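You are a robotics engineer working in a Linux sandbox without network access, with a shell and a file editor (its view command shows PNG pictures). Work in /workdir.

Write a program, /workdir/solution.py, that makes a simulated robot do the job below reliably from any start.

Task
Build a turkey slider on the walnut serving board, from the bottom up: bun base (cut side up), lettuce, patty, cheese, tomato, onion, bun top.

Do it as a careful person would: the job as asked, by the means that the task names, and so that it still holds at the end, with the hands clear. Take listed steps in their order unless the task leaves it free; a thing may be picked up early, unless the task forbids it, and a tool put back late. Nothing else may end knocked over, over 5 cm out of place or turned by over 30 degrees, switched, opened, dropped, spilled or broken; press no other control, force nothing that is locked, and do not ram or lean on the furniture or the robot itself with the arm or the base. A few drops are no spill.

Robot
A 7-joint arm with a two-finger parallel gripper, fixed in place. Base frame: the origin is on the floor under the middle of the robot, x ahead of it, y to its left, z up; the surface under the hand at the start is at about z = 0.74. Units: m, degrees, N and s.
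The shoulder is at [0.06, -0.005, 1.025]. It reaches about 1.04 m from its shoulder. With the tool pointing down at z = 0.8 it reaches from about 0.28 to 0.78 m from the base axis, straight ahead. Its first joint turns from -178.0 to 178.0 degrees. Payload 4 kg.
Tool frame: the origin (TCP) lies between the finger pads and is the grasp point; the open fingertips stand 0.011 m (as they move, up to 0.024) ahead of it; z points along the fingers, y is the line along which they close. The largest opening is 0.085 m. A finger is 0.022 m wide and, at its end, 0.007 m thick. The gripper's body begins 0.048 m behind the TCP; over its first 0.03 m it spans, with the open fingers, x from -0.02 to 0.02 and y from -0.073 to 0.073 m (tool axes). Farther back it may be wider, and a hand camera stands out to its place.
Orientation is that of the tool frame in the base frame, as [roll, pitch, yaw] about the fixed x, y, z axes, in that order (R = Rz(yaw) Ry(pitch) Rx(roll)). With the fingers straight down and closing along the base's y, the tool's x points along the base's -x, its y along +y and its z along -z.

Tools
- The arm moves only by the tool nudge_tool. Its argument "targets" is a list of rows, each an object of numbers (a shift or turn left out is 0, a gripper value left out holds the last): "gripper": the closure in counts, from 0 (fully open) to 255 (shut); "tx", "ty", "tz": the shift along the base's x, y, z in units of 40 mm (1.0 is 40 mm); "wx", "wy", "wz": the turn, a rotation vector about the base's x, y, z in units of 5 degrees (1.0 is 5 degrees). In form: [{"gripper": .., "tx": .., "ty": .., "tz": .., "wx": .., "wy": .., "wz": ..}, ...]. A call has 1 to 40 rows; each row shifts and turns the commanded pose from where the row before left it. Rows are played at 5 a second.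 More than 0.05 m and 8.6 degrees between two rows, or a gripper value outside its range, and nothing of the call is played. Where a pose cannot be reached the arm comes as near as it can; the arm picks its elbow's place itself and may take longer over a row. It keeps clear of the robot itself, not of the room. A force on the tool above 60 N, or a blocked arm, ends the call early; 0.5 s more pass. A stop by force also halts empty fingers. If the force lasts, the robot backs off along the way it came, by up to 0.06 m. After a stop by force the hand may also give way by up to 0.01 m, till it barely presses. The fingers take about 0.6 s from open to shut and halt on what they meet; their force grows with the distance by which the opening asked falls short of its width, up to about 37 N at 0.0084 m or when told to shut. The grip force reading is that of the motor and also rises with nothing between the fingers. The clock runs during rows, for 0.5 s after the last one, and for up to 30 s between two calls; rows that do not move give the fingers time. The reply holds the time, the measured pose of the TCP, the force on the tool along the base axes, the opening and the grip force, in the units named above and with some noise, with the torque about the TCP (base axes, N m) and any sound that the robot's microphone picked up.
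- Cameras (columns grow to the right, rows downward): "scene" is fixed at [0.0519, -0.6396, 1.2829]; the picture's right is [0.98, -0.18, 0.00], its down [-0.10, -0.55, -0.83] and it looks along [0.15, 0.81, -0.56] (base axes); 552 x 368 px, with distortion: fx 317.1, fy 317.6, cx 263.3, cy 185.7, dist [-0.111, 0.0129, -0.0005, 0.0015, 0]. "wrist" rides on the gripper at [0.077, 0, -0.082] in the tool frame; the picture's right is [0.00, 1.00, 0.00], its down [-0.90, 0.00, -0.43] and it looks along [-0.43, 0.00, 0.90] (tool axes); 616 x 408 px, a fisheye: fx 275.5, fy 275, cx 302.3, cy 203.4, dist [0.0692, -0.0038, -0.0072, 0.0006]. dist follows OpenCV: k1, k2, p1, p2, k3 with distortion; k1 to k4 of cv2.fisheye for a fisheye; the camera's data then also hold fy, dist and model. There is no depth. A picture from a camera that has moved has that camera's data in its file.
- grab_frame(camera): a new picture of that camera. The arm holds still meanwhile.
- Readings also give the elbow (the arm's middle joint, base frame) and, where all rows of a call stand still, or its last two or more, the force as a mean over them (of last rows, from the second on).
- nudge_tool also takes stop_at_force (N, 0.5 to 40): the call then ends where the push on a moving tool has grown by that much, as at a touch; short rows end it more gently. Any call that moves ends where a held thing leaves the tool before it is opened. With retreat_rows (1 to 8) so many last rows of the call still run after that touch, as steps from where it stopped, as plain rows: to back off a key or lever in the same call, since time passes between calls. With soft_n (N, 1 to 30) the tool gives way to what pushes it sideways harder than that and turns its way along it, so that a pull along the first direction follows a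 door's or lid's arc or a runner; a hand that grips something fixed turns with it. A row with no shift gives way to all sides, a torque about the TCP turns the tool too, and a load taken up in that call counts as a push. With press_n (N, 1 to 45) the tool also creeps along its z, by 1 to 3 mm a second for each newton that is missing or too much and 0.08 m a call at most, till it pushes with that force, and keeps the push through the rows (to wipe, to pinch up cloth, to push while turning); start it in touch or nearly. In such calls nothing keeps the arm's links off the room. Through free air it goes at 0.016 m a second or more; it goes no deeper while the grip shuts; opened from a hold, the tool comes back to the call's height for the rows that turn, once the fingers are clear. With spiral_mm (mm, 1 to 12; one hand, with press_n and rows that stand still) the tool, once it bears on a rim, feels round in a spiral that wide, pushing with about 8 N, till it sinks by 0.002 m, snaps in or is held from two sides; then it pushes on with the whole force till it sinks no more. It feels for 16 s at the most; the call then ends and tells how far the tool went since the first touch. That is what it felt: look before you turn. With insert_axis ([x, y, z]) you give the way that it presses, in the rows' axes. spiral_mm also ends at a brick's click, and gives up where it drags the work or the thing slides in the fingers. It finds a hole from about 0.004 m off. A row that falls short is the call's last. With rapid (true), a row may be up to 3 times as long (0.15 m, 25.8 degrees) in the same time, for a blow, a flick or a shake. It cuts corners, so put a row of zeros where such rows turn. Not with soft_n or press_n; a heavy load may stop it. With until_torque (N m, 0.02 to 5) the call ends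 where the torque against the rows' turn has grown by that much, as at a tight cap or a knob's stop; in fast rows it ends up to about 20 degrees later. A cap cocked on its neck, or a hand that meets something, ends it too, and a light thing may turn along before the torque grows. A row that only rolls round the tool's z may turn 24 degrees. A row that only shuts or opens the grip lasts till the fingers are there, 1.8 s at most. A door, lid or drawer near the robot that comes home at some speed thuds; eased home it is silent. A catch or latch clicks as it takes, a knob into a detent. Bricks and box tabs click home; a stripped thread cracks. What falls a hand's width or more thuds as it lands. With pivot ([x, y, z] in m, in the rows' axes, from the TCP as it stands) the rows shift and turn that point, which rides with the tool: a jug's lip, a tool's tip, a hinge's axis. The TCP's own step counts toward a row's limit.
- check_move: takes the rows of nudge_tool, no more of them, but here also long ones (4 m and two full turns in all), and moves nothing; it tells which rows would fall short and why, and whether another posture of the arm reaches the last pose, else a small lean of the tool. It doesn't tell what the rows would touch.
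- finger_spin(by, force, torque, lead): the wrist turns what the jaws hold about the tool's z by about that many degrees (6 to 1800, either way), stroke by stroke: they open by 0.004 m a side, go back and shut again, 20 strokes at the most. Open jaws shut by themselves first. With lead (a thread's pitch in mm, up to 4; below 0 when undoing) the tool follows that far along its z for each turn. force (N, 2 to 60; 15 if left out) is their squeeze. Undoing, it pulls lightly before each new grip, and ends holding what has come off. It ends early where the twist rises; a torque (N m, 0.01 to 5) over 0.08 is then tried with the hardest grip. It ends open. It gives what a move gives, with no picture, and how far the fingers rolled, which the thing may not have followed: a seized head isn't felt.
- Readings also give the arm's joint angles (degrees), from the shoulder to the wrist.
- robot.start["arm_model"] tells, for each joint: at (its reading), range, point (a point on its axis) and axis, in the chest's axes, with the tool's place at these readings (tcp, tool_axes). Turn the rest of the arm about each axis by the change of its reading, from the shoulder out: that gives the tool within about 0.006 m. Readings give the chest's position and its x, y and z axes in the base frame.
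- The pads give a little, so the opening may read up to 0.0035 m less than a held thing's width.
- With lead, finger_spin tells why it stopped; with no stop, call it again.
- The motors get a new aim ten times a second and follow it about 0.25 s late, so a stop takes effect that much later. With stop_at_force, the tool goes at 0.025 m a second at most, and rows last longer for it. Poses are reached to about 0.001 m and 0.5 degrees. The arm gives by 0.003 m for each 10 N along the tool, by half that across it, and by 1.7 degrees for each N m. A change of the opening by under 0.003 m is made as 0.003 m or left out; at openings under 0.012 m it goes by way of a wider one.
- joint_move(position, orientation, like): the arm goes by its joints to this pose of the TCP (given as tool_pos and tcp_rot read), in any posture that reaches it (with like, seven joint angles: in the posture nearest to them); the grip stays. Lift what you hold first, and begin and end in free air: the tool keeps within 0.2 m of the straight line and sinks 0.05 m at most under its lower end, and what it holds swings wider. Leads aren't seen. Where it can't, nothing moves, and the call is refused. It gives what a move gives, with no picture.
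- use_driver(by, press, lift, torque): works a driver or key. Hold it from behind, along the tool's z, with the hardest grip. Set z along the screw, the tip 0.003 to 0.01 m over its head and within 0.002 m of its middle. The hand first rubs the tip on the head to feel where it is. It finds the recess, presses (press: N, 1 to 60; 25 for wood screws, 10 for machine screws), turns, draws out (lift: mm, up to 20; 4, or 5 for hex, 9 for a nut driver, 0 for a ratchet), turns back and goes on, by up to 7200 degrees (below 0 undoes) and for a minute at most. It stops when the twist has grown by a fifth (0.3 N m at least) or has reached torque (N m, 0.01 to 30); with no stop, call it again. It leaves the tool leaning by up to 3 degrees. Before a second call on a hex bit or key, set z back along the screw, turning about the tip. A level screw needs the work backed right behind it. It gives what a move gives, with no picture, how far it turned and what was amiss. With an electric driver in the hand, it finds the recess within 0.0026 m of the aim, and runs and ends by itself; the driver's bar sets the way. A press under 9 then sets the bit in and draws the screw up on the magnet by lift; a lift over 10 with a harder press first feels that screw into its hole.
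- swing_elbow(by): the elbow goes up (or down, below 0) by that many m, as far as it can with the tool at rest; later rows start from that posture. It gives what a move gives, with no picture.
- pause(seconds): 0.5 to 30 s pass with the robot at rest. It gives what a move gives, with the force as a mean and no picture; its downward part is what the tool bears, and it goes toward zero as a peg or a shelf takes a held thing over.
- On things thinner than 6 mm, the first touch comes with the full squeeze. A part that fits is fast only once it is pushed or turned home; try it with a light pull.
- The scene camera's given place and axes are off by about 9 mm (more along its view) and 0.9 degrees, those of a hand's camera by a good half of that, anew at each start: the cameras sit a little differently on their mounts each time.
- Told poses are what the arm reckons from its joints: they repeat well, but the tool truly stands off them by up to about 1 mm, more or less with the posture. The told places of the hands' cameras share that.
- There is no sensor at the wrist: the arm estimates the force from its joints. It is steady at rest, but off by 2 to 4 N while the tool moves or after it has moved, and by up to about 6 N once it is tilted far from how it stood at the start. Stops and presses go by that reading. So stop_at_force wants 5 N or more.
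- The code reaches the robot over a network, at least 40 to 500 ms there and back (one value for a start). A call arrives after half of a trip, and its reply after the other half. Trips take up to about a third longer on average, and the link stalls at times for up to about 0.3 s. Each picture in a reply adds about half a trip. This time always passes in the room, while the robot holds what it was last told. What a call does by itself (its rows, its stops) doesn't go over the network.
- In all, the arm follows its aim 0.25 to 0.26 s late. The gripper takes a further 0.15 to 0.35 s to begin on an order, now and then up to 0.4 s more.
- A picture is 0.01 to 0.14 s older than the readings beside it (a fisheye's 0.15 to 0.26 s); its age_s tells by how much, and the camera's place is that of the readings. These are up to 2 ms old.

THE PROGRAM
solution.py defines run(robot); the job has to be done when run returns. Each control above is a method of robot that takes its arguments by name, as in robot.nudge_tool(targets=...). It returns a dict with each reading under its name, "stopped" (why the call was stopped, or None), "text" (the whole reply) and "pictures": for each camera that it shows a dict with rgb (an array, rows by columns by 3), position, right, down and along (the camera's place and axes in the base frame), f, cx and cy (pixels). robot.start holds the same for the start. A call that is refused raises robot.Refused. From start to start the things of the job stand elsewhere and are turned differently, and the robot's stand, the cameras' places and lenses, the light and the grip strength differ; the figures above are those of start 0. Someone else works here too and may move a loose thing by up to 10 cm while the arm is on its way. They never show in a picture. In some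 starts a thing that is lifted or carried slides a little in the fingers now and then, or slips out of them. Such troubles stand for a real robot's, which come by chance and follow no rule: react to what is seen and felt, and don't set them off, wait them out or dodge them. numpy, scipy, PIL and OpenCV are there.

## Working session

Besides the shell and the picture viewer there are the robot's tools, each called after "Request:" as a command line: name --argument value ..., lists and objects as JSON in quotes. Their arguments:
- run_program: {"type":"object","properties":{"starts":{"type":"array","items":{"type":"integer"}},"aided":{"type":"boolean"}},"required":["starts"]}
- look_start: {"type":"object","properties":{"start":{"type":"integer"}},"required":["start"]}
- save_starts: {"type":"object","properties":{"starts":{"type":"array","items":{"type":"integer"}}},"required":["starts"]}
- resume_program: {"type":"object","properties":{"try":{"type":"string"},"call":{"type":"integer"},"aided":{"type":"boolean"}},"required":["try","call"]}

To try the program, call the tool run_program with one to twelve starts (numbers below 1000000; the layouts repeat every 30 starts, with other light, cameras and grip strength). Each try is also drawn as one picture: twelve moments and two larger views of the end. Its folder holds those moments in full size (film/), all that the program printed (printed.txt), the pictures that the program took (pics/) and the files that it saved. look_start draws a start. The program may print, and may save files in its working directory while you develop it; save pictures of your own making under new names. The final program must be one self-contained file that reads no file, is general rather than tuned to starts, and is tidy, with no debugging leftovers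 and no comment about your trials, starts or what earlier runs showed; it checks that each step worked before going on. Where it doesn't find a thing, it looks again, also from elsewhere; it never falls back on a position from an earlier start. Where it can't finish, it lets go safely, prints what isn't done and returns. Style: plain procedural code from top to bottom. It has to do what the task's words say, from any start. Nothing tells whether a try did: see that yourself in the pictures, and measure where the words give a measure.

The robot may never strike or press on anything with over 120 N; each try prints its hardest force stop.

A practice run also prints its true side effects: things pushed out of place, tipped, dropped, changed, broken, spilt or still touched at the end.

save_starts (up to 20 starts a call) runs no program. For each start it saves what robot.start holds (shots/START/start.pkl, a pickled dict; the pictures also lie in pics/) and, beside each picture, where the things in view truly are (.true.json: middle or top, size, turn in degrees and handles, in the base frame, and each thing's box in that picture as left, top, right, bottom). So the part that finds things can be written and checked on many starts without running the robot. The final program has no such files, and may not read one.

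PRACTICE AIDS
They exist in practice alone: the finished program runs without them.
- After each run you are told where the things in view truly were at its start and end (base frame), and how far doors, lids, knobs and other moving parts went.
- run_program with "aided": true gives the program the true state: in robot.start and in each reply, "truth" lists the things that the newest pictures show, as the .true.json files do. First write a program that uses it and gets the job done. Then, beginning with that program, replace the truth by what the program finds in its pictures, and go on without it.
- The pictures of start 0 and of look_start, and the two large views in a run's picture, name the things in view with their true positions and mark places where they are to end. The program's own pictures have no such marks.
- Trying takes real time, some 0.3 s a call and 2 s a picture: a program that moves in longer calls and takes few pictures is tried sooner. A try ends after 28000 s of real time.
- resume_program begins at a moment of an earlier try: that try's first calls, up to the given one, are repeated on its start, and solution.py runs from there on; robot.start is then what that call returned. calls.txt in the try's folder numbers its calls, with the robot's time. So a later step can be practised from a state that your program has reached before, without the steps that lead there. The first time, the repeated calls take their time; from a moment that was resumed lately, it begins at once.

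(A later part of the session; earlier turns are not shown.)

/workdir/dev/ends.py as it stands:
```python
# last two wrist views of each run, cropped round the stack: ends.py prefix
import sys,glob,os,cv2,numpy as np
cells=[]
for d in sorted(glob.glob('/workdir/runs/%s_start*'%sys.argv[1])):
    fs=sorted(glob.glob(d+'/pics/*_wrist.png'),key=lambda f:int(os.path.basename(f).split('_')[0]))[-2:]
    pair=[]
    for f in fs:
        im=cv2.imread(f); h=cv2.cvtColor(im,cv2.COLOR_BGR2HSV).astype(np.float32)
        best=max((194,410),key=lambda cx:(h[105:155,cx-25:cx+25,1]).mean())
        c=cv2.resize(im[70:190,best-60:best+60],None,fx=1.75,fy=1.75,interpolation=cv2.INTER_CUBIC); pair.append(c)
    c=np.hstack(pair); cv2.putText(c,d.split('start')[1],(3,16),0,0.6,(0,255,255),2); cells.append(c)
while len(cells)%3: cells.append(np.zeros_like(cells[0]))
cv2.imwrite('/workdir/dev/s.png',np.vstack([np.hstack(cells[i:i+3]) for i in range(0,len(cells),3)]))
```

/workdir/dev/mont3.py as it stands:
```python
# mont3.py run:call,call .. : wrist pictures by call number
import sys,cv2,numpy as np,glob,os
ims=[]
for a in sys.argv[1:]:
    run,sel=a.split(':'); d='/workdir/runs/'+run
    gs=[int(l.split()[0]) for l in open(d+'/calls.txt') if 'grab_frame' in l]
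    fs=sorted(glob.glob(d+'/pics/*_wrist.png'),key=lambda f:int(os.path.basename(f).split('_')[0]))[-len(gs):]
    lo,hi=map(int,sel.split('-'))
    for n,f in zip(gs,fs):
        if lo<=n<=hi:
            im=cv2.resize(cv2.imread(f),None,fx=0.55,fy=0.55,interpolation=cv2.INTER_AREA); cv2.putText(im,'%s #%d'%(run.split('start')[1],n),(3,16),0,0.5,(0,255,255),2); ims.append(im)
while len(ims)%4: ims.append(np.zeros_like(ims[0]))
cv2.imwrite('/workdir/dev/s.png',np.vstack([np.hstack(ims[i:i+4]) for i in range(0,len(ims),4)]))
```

Request:
run_program --starts '[312,313,314,315,316,317,318,319,320,321,322,323]'

```text
start 312: the program ran to its end; ended at 396 s after 186 calls; force stops 0; side effects: none; picture: runs/030_start312/film.png
truly, at the start (base frame, m): bun base middle [0.65, 0.119, 0.758]; lettuce leaf middle [0.597, 0.26, 0.75], its own corners [[0.585, 0.297, 0.751], [0.563, 0.246, 0.751], [0.608, 0.225, 0.751], [0.632, 0.275, 0.751]], 100% lying open; fried turkey patty middle [0.423, -0.196, 0.752]; cheese slice middle [0.52, -0.343, 0.75], its own corners [[0.486, -0.326, 0.75], [0.503, -0.377, 0.75], [0.554, -0.361, 0.75], [0.538, -0.309, 0.75]], 100% lying open; tomato slice middle [0.568, 0.189, 0.753]; red onion slice middle [0.591, -0.215, 0.753]; bun top middle [0.871, -0.323, 0.752]; walnut serving board middle [0.678, -0.056, 0.748], turned -7.0 degrees; prep board middle [0.561, -0.286, 0.744], turned -80.0 degrees; prep board middle [0.628, 0.201, 0.744], turned -104.0 degrees
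truly, at the end (base frame, m): bun base middle [0.678, -0.056, 0.765]; lettuce leaf middle [0.678, -0.057, 0.774], its own corners [[0.71, -0.036, 0.776], [0.654, -0.029, 0.776], [0.647, -0.078, 0.775], [0.702, -0.087, 0.776]], 100% lying open; fried turkey patty middle [0.679, -0.057, 0.781]; cheese slice middle [0.679, -0.057, 0.791], its own corners [[0.649, -0.079, 0.795], [0.703, -0.085, 0.793], [0.709, -0.035, 0.792], [0.655, -0.028, 0.789]], 100% lying open; tomato slice middle [0.679, -0.057, 0.799]; bun top middle [0.678, -0.055, 0.823]; walnut serving board middle [0.678, -0.056, 0.748], turned -7.0 degrees; prep board middle [0.628, 0.203, 0.744], turned -105.0 degrees; recipe card middle [0.915, 0.01, 0.873], turned -87.0 degrees; prep board middle [0.561, -0.286, 0.744], turned -80.0 degrees
The slider is built.

start 313: the program ran to its end; ended at 454 s after 200 calls; force stops 0; side effects: none; picture: runs/030_start313/film.png
truly, at the start (base frame, m): bun base middle [0.457, 0.308, 0.755]; lettuce leaf middle [0.531, 0.432, 0.75], its own corners [[0.513, 0.465, 0.751], [0.5, 0.411, 0.751], [0.549, 0.399, 0.751], [0.563, 0.453, 0.751]], 100% lying open; fried turkey patty middle [0.597, -0.095, 0.756]; cheese slice middle [0.619, -0.209, 0.75], its own corners [[0.587, -0.188, 0.75], [0.597, -0.241, 0.75], [0.65, -0.231, 0.75], [0.641, -0.178, 0.75]], 100% lying open; tomato slice middle [0.741, 0.032, 0.745]; red onion slice middle [0.727, -0.069, 0.753]; bun top middle [0.707, -0.245, 0.761]; walnut serving board middle [0.58, 0.137, 0.748], turned -81.0 degrees; prep board middle [0.572, 0.379, 0.744], turned -94.0 degrees
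truly, at the end (base frame, m): bun base middle [0.58, 0.14, 0.765]; lettuce leaf middle [0.579, 0.141, 0.774], its own corners [[0.599, 0.174, 0.775], [0.546, 0.156, 0.777], [0.561, 0.109, 0.776], [0.614, 0.125, 0.776]], 100% lying open; fried turkey patty middle [0.581, 0.14, 0.781]; cheese slice middle [0.581, 0.142, 0.792], its own corners [[0.562, 0.111, 0.796], [0.614, 0.126, 0.794], [0.6, 0.174, 0.793], [0.548, 0.159, 0.791]], 100% lying open; tomato slice middle [0.58, 0.141, 0.8]; bun top middle [0.58, 0.14, 0.824]; walnut serving board middle [0.58, 0.137, 0.748], turned -81.0 degrees; prep board middle [0.667, -0.157, 0.744], turned -88.0 degrees; recipe card middle [0.904, 0.037, 0.873], turned -92.0 degrees; prep board middle [0.573, 0.378, 0.744], turned -94.0 degrees
The slider is built.

start 314: the program ran to its end; ended at 402 s after 186 calls; force stops 0; side effects: none; picture: runs/030_start314/film.png
truly, at the start (base frame, m): bun base middle [0.442, 0.425, 0.755]; lettuce leaf middle [0.509, 0.515, 0.75], its own corners [[0.488, 0.548, 0.751], [0.479, 0.493, 0.751], [0.528, 0.484, 0.751], [0.539, 0.538, 0.751]], 100% lying open; fried turkey patty middle [0.723, 0.147, 0.753]; cheese slice middle [0.575, -0.031, 0.75], its own corners [[0.544, -0.009, 0.75], [0.552, -0.062, 0.75], [0.606, -0.054, 0.75], [0.597, 0.0, 0.75]], 100% lying open; tomato slice middle [0.602, 0.411, 0.753]; red onion slice middle [0.707, 0.253, 0.744]; bun top middle [0.734, -0.036, 0.759]; walnut serving board middle [0.523, 0.241, 0.748], turned -179.0 degrees; prep board middle [0.553, 0.465, 0.744], turned -90.0 degrees; prep board middle [0.624, 0.02, 0.744], turned -89.0 degrees
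truly, at the end (base frame, m): bun base middle [0.525, 0.241, 0.765]; lettuce leaf middle [0.526, 0.241, 0.774], its own corners [[0.538, 0.278, 0.775], [0.49, 0.25, 0.775], [0.514, 0.207, 0.776], [0.563, 0.233, 0.777]], 100% lying open; fried turkey patty middle [0.524, 0.241, 0.781]; cheese slice middle [0.524, 0.239, 0.791], its own corners [[0.488, 0.247, 0.791], [0.515, 0.204, 0.792], [0.56, 0.23, 0.793], [0.535, 0.275, 0.791]], 100% lying open; tomato slice middle [0.525, 0.242, 0.799]; bun top middle [0.523, 0.244, 0.823]; walnut serving board middle [0.523, 0.241, 0.748], turned -179.0 degrees; prep board middle [0.557, 0.461, 0.744], turned -90.0 degrees; prep board middle [0.623, 0.021, 0.744], turned -89.0 degrees
The slider is built.

start 315: the program ran to its end; ended at 406 s after 186 calls; force stops 0; side effects: none; picture: runs/030_start315/film.png
truly, at the start (base frame, m): bun base middle [0.729, 0.08, 0.749]; lettuce leaf middle [0.614, 0.485, 0.75], its own corners [[0.6, 0.521, 0.751], [0.581, 0.468, 0.751], [0.628, 0.45, 0.751], [0.649, 0.502, 0.751]], 100% lying open; fried turkey patty middle [0.507, -0.063, 0.756]; cheese slice middle [0.522, -0.184, 0.75], its own corners [[0.487, -0.17, 0.75], [0.508, -0.219, 0.75], [0.558, -0.198, 0.75], [0.536, -0.148, 0.75]], 100% lying open; tomato slice middle [0.723, 0.179, 0.745]; red onion slice middle [0.669, 0.31, 0.753]; bun top middle [0.766, -0.093, 0.752]; walnut serving board middle [0.531, 0.166, 0.748], turned -130.0 degrees; prep board middle [0.649, 0.427, 0.744], turned -101.0 degrees
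truly, at the end (base frame, m): bun base middle [0.531, 0.166, 0.765]; lettuce leaf middle [0.531, 0.166, 0.774], its own corners [[0.548, 0.2, 0.775], [0.497, 0.18, 0.777], [0.513, 0.134, 0.775], [0.566, 0.152, 0.776]], 100% lying open; fried turkey patty middle [0.531, 0.167, 0.781]; cheese slice middle [0.529, 0.167, 0.791], its own corners [[0.514, 0.134, 0.792], [0.564, 0.154, 0.793], [0.545, 0.2, 0.795], [0.494, 0.181, 0.793]], 100% lying open; tomato slice middle [0.53, 0.169, 0.799]; red onion slice middle [0.531, 0.167, 0.807]; bun top middle [0.533, 0.163, 0.823]; walnut serving board middle [0.531, 0.166, 0.748], turned -130.0 degrees; prep board middle [0.649, 0.427, 0.744], turned -101.0 degrees; prep board middle [0.557, -0.122, 0.744], turned -74.0 degrees
The slider is built.

start 316: the program ran to its end; ended at 450 s after 213 calls; force stops 0; side effects: none; picture: runs/030_start316/film.png
truly, at the start (base frame, m): bun base middle [0.466, 0.428, 0.749]; lettuce leaf middle [0.615, 0.559, 0.75], its own corners [[0.599, 0.594, 0.751], [0.583, 0.54, 0.751], [0.63, 0.525, 0.751], [0.648, 0.577, 0.751]], 100% lying open; fried turkey patty middle [0.462, 0.303, 0.747]; cheese slice middle [0.521, -0.055, 0.75], its own corners [[0.493, -0.029, 0.75], [0.495, -0.083, 0.75], [0.549, -0.082, 0.75], [0.548, -0.027, 0.75]], 100% lying open; tomato slice middle [0.643, 0.411, 0.753]; red onion slice middle [0.488, 0.022, 0.753]; bun top middle [0.779, 0.029, 0.752]; walnut serving board middle [0.613, 0.236, 0.748], turned 101.0 degrees
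truly, at the end (base frame, m): bun base middle [0.611, 0.234, 0.765]; lettuce leaf middle [0.61, 0.235, 0.774], its own corners [[0.626, 0.27, 0.774], [0.575, 0.247, 0.777], [0.594, 0.202, 0.775], [0.646, 0.222, 0.775]], 100% lying open; fried turkey patty middle [0.611, 0.235, 0.781]; cheese slice middle [0.61, 0.234, 0.79], its own corners [[0.575, 0.246, 0.788], [0.597, 0.199, 0.789], [0.646, 0.221, 0.789], [0.624, 0.269, 0.79]], 100% lying open; tomato slice middle [0.612, 0.233, 0.799]; bun top middle [0.613, 0.23, 0.823]; walnut serving board middle [0.613, 0.236, 0.748], turned 101.0 degrees; prep board middle [0.653, 0.502, 0.744], turned -98.0 degrees; recipe card middle [0.885, 0.302, 0.873], turned -89.0 degrees; prep board middle [0.577, -0.008, 0.744], turned -97.0 degrees
The slider is built.

start 317: the program ran to its end; ended at 349 s after 186 calls; force stops 0; side effects: none; picture: runs/030_start317/film.png
truly, at the start (base frame, m): bun base middle [0.506, 0.18, 0.758]; lettuce leaf middle [0.503, 0.322, 0.75], its own corners [[0.473, 0.346, 0.751], [0.482, 0.291, 0.751], [0.531, 0.298, 0.751], [0.525, 0.354, 0.751]], 100% lying open; fried turkey patty middle [0.488, 0.058, 0.747]; cheese slice middle [0.522, -0.229, 0.75], its own corners [[0.505, -0.195, 0.75], [0.488, -0.246, 0.75], [0.539, -0.264, 0.75], [0.557, -0.212, 0.75]], 100% lying open; tomato slice middle [0.656, 0.207, 0.753]; red onion slice middle [0.607, -0.192, 0.753]; bun top middle [0.776, 0.072, 0.752]; walnut serving board middle [0.62, 0.05, 0.748], turned -90.0 degrees; prep board middle [0.561, 0.288, 0.744], turned -72.0 degrees; prep board middle [0.589, -0.207, 0.744], turned -117.0 degrees
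truly, at the end (base frame, m): bun base middle [0.62, 0.051, 0.765]; lettuce leaf middle [0.62, 0.051, 0.774], its own corners [[0.594, 0.079, 0.775], [0.595, 0.024, 0.776], [0.645, 0.024, 0.775], [0.645, 0.079, 0.777]], 100% lying open; fried turkey patty middle [0.619, 0.05, 0.781]; cheese slice middle [0.618, 0.051, 0.792], its own corners [[0.589, 0.072, 0.793], [0.595, 0.023, 0.794], [0.648, 0.029, 0.795], [0.643, 0.079, 0.793]], 100% lying open; tomato slice middle [0.619, 0.051, 0.799]; bun top middle [0.622, 0.052, 0.823]; walnut serving board middle [0.62, 0.05, 0.748], turned -90.0 degrees; prep board middle [0.561, 0.288, 0.744], turned -72.0 degrees; recipe card middle [0.947, 0.126, 0.873], turned -88.0 degrees; prep board middle [0.59, -0.206, 0.744], turned -117.0 degrees
The slider is built.

start 318: the program ran to its end; ended at 408 s after 203 calls; force stops 0; side effects: none; picture: runs/030_start318/film.png
truly, at the start (base frame, m): bun base middle [0.656, 0.37, 0.755]; lettuce leaf middle [0.485, 0.347, 0.75], its own corners [[0.451, 0.364, 0.751], [0.472, 0.313, 0.751], [0.518, 0.331, 0.751], [0.499, 0.383, 0.751]], 100% lying open; fried turkey patty middle [0.538, -0.12, 0.756]; cheese slice middle [0.495, -0.297, 0.75], its own corners [[0.457, -0.295, 0.75], [0.493, -0.335, 0.75], [0.533, -0.299, 0.75], [0.497, -0.258, 0.75]], 100% lying open; tomato slice middle [0.549, 0.174, 0.75]; red onion slice middle [0.74, -0.225, 0.744]; bun top middle [0.717, -0.063, 0.752]; walnut serving board middle [0.546, 0.045, 0.748], turned -168.0 degrees; prep board middle [0.55, 0.327, 0.744], turned -59.0 degrees
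truly, at the end (base frame, m): lettuce leaf middle [0.544, 0.048, 0.773], its own corners [[0.517, 0.075, 0.774], [0.52, 0.02, 0.773], [0.57, 0.022, 0.774], [0.568, 0.077, 0.776]], 100% lying open; fried turkey patty middle [0.541, 0.047, 0.781]; cheese slice middle [0.541, 0.047, 0.791], its own corners [[0.512, 0.07, 0.791], [0.517, 0.02, 0.793], [0.571, 0.024, 0.794], [0.566, 0.075, 0.793]], 100% lying open; tomato slice middle [0.543, 0.047, 0.799]; bun top middle [0.542, 0.048, 0.823]; walnut serving board middle [0.546, 0.045, 0.748], turned -168.0 degrees; prep board middle [0.508, -0.228, 0.744], turned -56.0 degrees; recipe card middle [0.895, 0.044, 0.873], turned -93.0 degrees; prep board middle [0.55, 0.327, 0.744], turned -59.0 degrees
The slider is built.

start 319: the program ran to its end; ended at 416 s after 186 calls; force stops 0; side effects: none; picture: runs/030_start319/film.png
truly, at the start (base frame, m): bun base middle [0.636, 0.089, 0.754]; lettuce leaf middle [0.505, 0.258, 0.75], its own corners [[0.481, 0.288, 0.751], [0.478, 0.232, 0.751], [0.528, 0.229, 0.751], [0.532, 0.284, 0.751]], 100% lying open; fried turkey patty middle [0.707, -0.024, 0.747]; cheese slice middle [0.573, -0.362, 0.75], its own corners [[0.541, -0.342, 0.75], [0.553, -0.394, 0.75], [0.606, -0.382, 0.75], [0.594, -0.329, 0.75]], 100% lying open; tomato slice middle [0.628, 0.209, 0.753]; red onion slice middle [0.72, -0.244, 0.751]; bun top middle [0.741, -0.128, 0.752]; walnut serving board middle [0.474, -0.057, 0.748], turned -67.0 degrees; prep board middle [0.618, -0.307, 0.744], turned -85.0 degrees
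truly, at the end (base frame, m): bun base middle [0.474, -0.056, 0.765]; lettuce leaf middle [0.474, -0.056, 0.774], its own corners [[0.452, -0.024, 0.775], [0.445, -0.079, 0.776], [0.494, -0.087, 0.775], [0.504, -0.032, 0.776]], 100% lying open; fried turkey patty middle [0.474, -0.055, 0.781]; cheese slice middle [0.475, -0.055, 0.792], its own corners [[0.446, -0.077, 0.795], [0.499, -0.084, 0.792], [0.505, -0.033, 0.794], [0.451, -0.026, 0.793]], 100% lying open; tomato slice middle [0.475, -0.056, 0.799]; bun top middle [0.475, -0.056, 0.823]; walnut serving board middle [0.474, -0.057, 0.748], turned -67.0 degrees; prep board middle [0.555, 0.212, 0.744], turned -84.0 degrees
The slider is built.

start 320: the program ran to its end; ended at 363 s after 186 calls; force stops 0; side effects: none; picture: runs/030_start320/film.png
truly, at the start (base frame, m): bun base middle [0.452, 0.292, 0.755]; lettuce leaf middle [0.46, 0.434, 0.75], its own corners [[0.428, 0.455, 0.751], [0.443, 0.401, 0.751], [0.492, 0.413, 0.751], [0.479, 0.468, 0.751]], 100% lying open; fried turkey patty middle [0.685, 0.079, 0.747]; cheese slice middle [0.469, -0.148, 0.75], its own corners [[0.452, -0.114, 0.75], [0.436, -0.165, 0.75], [0.487, -0.182, 0.75], [0.504, -0.129, 0.75]], 100% lying open; tomato slice middle [0.66, 0.323, 0.749]; red onion slice middle [0.459, 0.102, 0.744]; bun top middle [0.623, -0.203, 0.758]; walnut serving board middle [0.57, 0.15, 0.748], turned -90.0 degrees; prep board middle [0.522, 0.407, 0.744], turned -66.0 degrees
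truly, at the end (base frame, m): bun base middle [0.57, 0.151, 0.765]; lettuce leaf middle [0.571, 0.152, 0.774], its own corners [[0.538, 0.172, 0.775], [0.554, 0.12, 0.776], [0.602, 0.133, 0.775], [0.588, 0.186, 0.776]], 100% lying open; fried turkey patty middle [0.571, 0.153, 0.781]; cheese slice middle [0.571, 0.15, 0.792], its own corners [[0.537, 0.167, 0.793], [0.552, 0.119, 0.792], [0.604, 0.134, 0.795], [0.59, 0.182, 0.794]], 100% lying open; tomato slice middle [0.569, 0.15, 0.799]; bun top middle [0.57, 0.153, 0.823]; walnut serving board middle [0.57, 0.15, 0.748], turned -90.0 degrees; prep board middle [0.523, 0.406, 0.744], turned -65.0 degrees; prep board middle [0.536, -0.123, 0.744], turned -115.0 degrees; recipe card middle [0.871, 0.089, 0.873], turned -78.0 degrees
The slider is built.

start 321: the program ran to its end; ended at 392 s after 185 calls; force stops 0; side effects: none; picture: runs/030_start321/film.png
truly, at the start (base frame, m): bun base middle [0.514, 0.318, 0.758]; lettuce leaf middle [0.591, 0.406, 0.75], its own corners [[0.581, 0.443, 0.751], [0.556, 0.393, 0.751], [0.6, 0.37, 0.751], [0.627, 0.42, 0.751]], 100% lying open; fried turkey patty middle [0.466, -0.038, 0.747]; cheese slice middle [0.547, -0.216, 0.75], its own corners [[0.526, -0.184, 0.75], [0.515, -0.237, 0.75], [0.568, -0.248, 0.75], [0.579, -0.195, 0.75]], 100% lying open; tomato slice middle [0.682, 0.329, 0.753]; red onion slice middle [0.419, 0.144, 0.744]; bun top middle [0.706, 0.072, 0.752]; walnut serving board middle [0.569, 0.1, 0.748], turned -90.0 degrees; prep board middle [0.611, -0.186, 0.744], turned -110.0 degrees
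truly, at the end (base frame, m): bun base middle [0.569, 0.1, 0.765]; lettuce leaf middle [0.568, 0.101, 0.774], its own corners [[0.591, 0.132, 0.775], [0.537, 0.119, 0.776], [0.547, 0.071, 0.775], [0.601, 0.081, 0.775]], 100% lying open; fried turkey patty middle [0.569, 0.1, 0.781]; cheese slice middle [0.567, 0.1, 0.789], its own corners [[0.536, 0.12, 0.787], [0.546, 0.07, 0.786], [0.599, 0.079, 0.789], [0.588, 0.132, 0.788]], 100% lying open; tomato slice middle [0.569, 0.102, 0.798]; bun top middle [0.569, 0.103, 0.822]; walnut serving board middle [0.569, 0.1, 0.748], turned -90.0 degrees; prep board middle [0.618, 0.348, 0.744], turned -107.0 degrees; recipe card middle [0.877, 0.013, 0.873], turned -95.0 degrees
The slider is built.

start 322: the program ran to its end; ended at 359 s after 188 calls; force stops 0; side effects: none; picture: runs/030_start322/film.png
truly, at the start (base frame, m): bun base middle [0.532, 0.327, 0.758]; lettuce leaf middle [0.527, 0.44, 0.75], its own corners [[0.524, 0.478, 0.751], [0.491, 0.433, 0.751], [0.531, 0.403, 0.751], [0.565, 0.447, 0.751]], 100% lying open; fried turkey patty middle [0.394, -0.011, 0.747]; cheese slice middle [0.564, -0.206, 0.75], its own corners [[0.532, -0.185, 0.75], [0.543, -0.238, 0.75], [0.596, -0.228, 0.75], [0.585, -0.174, 0.75]], 100% lying open; tomato slice middle [0.629, 0.458, 0.753]; red onion slice middle [0.509, 0.13, 0.744]; bun top middle [0.692, -0.245, 0.761]; walnut serving board middle [0.679, 0.131, 0.748], turned 179.0 degrees; prep board middle [0.545, 0.375, 0.744], turned -117.0 degrees
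truly, at the end (base frame, m): bun base middle [0.679, 0.131, 0.765]; lettuce leaf middle [0.679, 0.128, 0.774], its own corners [[0.702, 0.158, 0.775], [0.648, 0.146, 0.776], [0.658, 0.098, 0.774], [0.712, 0.108, 0.776]], 100% lying open; fried turkey patty middle [0.68, 0.127, 0.781]; cheese slice middle [0.677, 0.128, 0.79], its own corners [[0.646, 0.149, 0.79], [0.657, 0.097, 0.788], [0.709, 0.108, 0.788], [0.699, 0.16, 0.787]], 100% lying open; tomato slice middle [0.679, 0.127, 0.797]; bun top middle [0.679, 0.126, 0.822]; walnut serving board middle [0.679, 0.131, 0.748], turned 179.0 degrees; prep board middle [0.544, 0.375, 0.744], turned -117.0 degrees; recipe card middle [0.891, 0.079, 0.873], turned -91.0 degrees; prep board middle [0.611, -0.153, 0.744], turned -87.0 degrees
The slider is built.

start 323: the program ran to its end; ended at 368 s after 186 calls; force stops 0; side effects: none; picture: runs/030_start323/film.png
truly, at the start (base frame, m): bun base middle [0.599, 0.213, 0.758]; lettuce leaf middle [0.514, 0.332, 0.75], its own corners [[0.487, 0.359, 0.751], [0.489, 0.304, 0.751], [0.539, 0.305, 0.751], [0.539, 0.361, 0.751]], 100% lying open; fried turkey patty middle [0.694, -0.054, 0.747]; cheese slice middle [0.536, -0.275, 0.75], its own corners [[0.511, -0.246, 0.75], [0.508, -0.3, 0.75], [0.562, -0.304, 0.75], [0.566, -0.25, 0.75]], 100% lying open; tomato slice middle [0.567, 0.489, 0.745]; red onion slice middle [0.614, -0.175, 0.753]; bun top middle [0.66, -0.323, 0.761]; walnut serving board middle [0.557, 0.035, 0.748], turned -106.0 degrees; prep board middle [0.596, -0.237, 0.744], turned -102.0 degrees; prep board middle [0.568, 0.292, 0.744], turned -78.0 degrees
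truly, at the end (base frame, m): bun base middle [0.556, 0.035, 0.765]; lettuce leaf middle [0.557, 0.036, 0.774], its own corners [[0.529, 0.063, 0.774], [0.533, 0.008, 0.777], [0.583, 0.01, 0.774], [0.581, 0.065, 0.778]], 100% lying open; fried turkey patty middle [0.556, 0.035, 0.781]; cheese slice middle [0.556, 0.035, 0.791], its own corners [[0.526, 0.057, 0.793], [0.532, 0.006, 0.792], [0.585, 0.012, 0.795], [0.58, 0.063, 0.793]], 100% lying open; tomato slice middle [0.557, 0.035, 0.799]; bun top middle [0.557, 0.037, 0.823]; walnut serving board middle [0.557, 0.035, 0.748], turned -106.0 degrees; prep board middle [0.568, 0.292, 0.744], turned -78.0 degrees; recipe card middle [0.864, -0.065, 0.873], turned -85.0 degrees; prep board middle [0.595, -0.239, 0.744], turned -102.0 degrees
The slider is built.
```

```bash
cd /workdir; cmp solution.py dev/final_029.py && echo same; for s in 312 313 316 318 322; do echo -n "$s "; awk '{printf "%s", substr($4,1,1)}' runs/030_start$s/calls.txt; echo; done; python3 dev/ends.py 030
```

```text
same
312 nnjgjgjgjgjgjgngngngngngngngnnnngngnnnnnngngngngnnnnngnnnngngnnnnnngngngngngnnnngngnnnnnngngngngnnnnngnnnngngnnnnnngngngngngnnnngngnnnnnngngngngngnnnngngnnnnnngngngngngnnnnngngnnnnnngngn
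313 nnjgjgjgjgjgjgngngngngngngngnnnngngnnnnnngngngngnnnnngnnnngngnnnnnngngngngngnnnngngnnnnnngngngngnnnnngnnnngngngnnnnngnnnngngnnnnnngngngngngnnnngngnnnnnngngngngngnnnngngnnnnnngngngngngnnnngngnnnnnngngn
316 nnjgjgjgjgjgjgngngngngngngngnnnngngnnnnnngngngngnnnnngnnnngngnnnnnngngngngngnnnngngnnjgjgjgjgjgjgngngngnnnngngnnnnnngngngngnnnnngnnnngngnnnnnngngngngngnnnngngnnnnnngngngngngnnnngngnnnnnngngngngngnnnnngngnnnnnngngn
318 nnjgjgjgjgjgjgngngngngngngngnnnngngngnnnnnngngngngnnnnngnnnngngnnnnnngngngngngnnnngngnnnnnngngngngnnnnngnnnngngngnnnnngnnnngngnnnnnngngngngngnnnngngnnnnnngngngngngnnnngngnnnnnngngngngngnnnnngngnnnnnngngn
322 nnjgjgjgjgjgjgngngngngngngngnnnngngngnnnnnngngngngnnnnngnnnngngnnnnnngngngngngnnnngngnnnnnngngngngnnnnngnnnngngnnnnnngngngngngnnnngngnnnnnngngngngngnnnngngnnnnnngngngngngnnnnngngnnnnnngngn
```

View /workdir/dev/s.png

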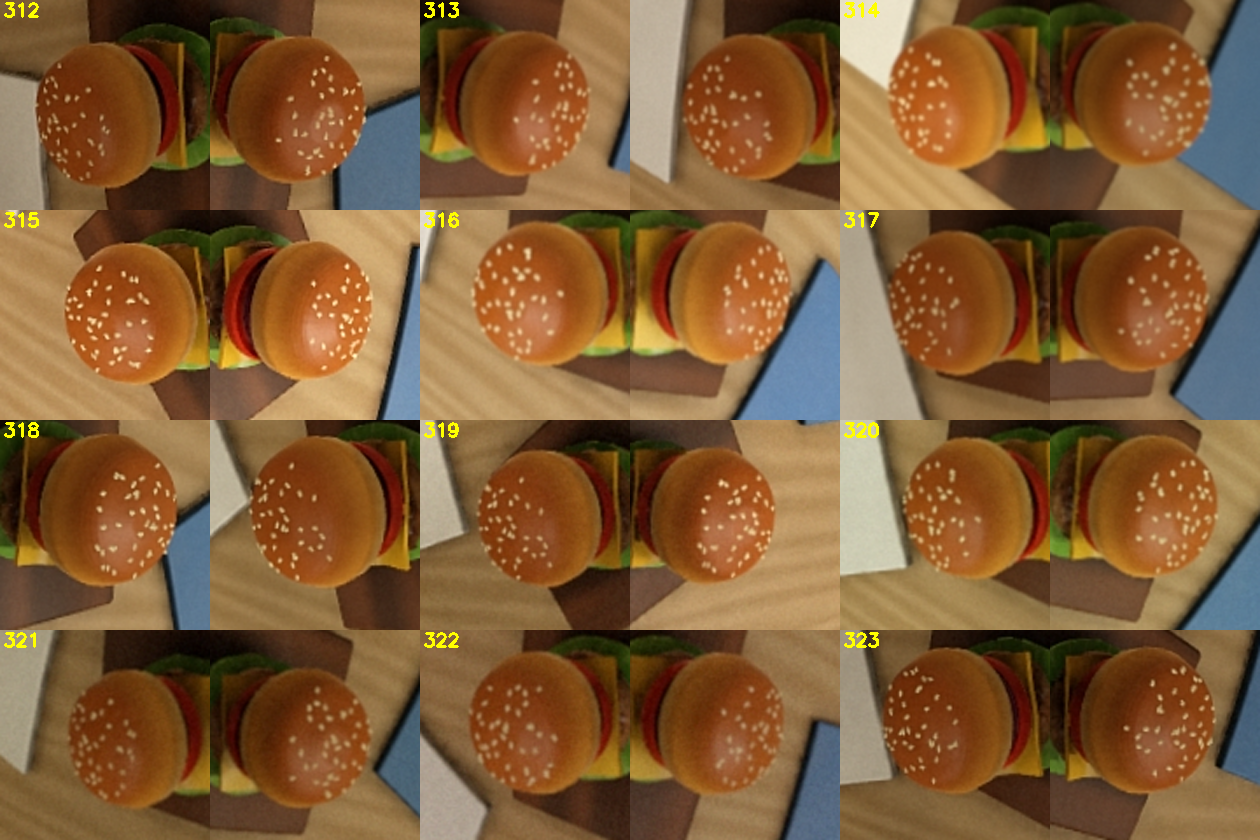

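```bash
cd /workdir; python3 dev/mont3.py 030_start313:100-123 030_start316:75-101 030_start318:102-126
```

```text
(no output)
```

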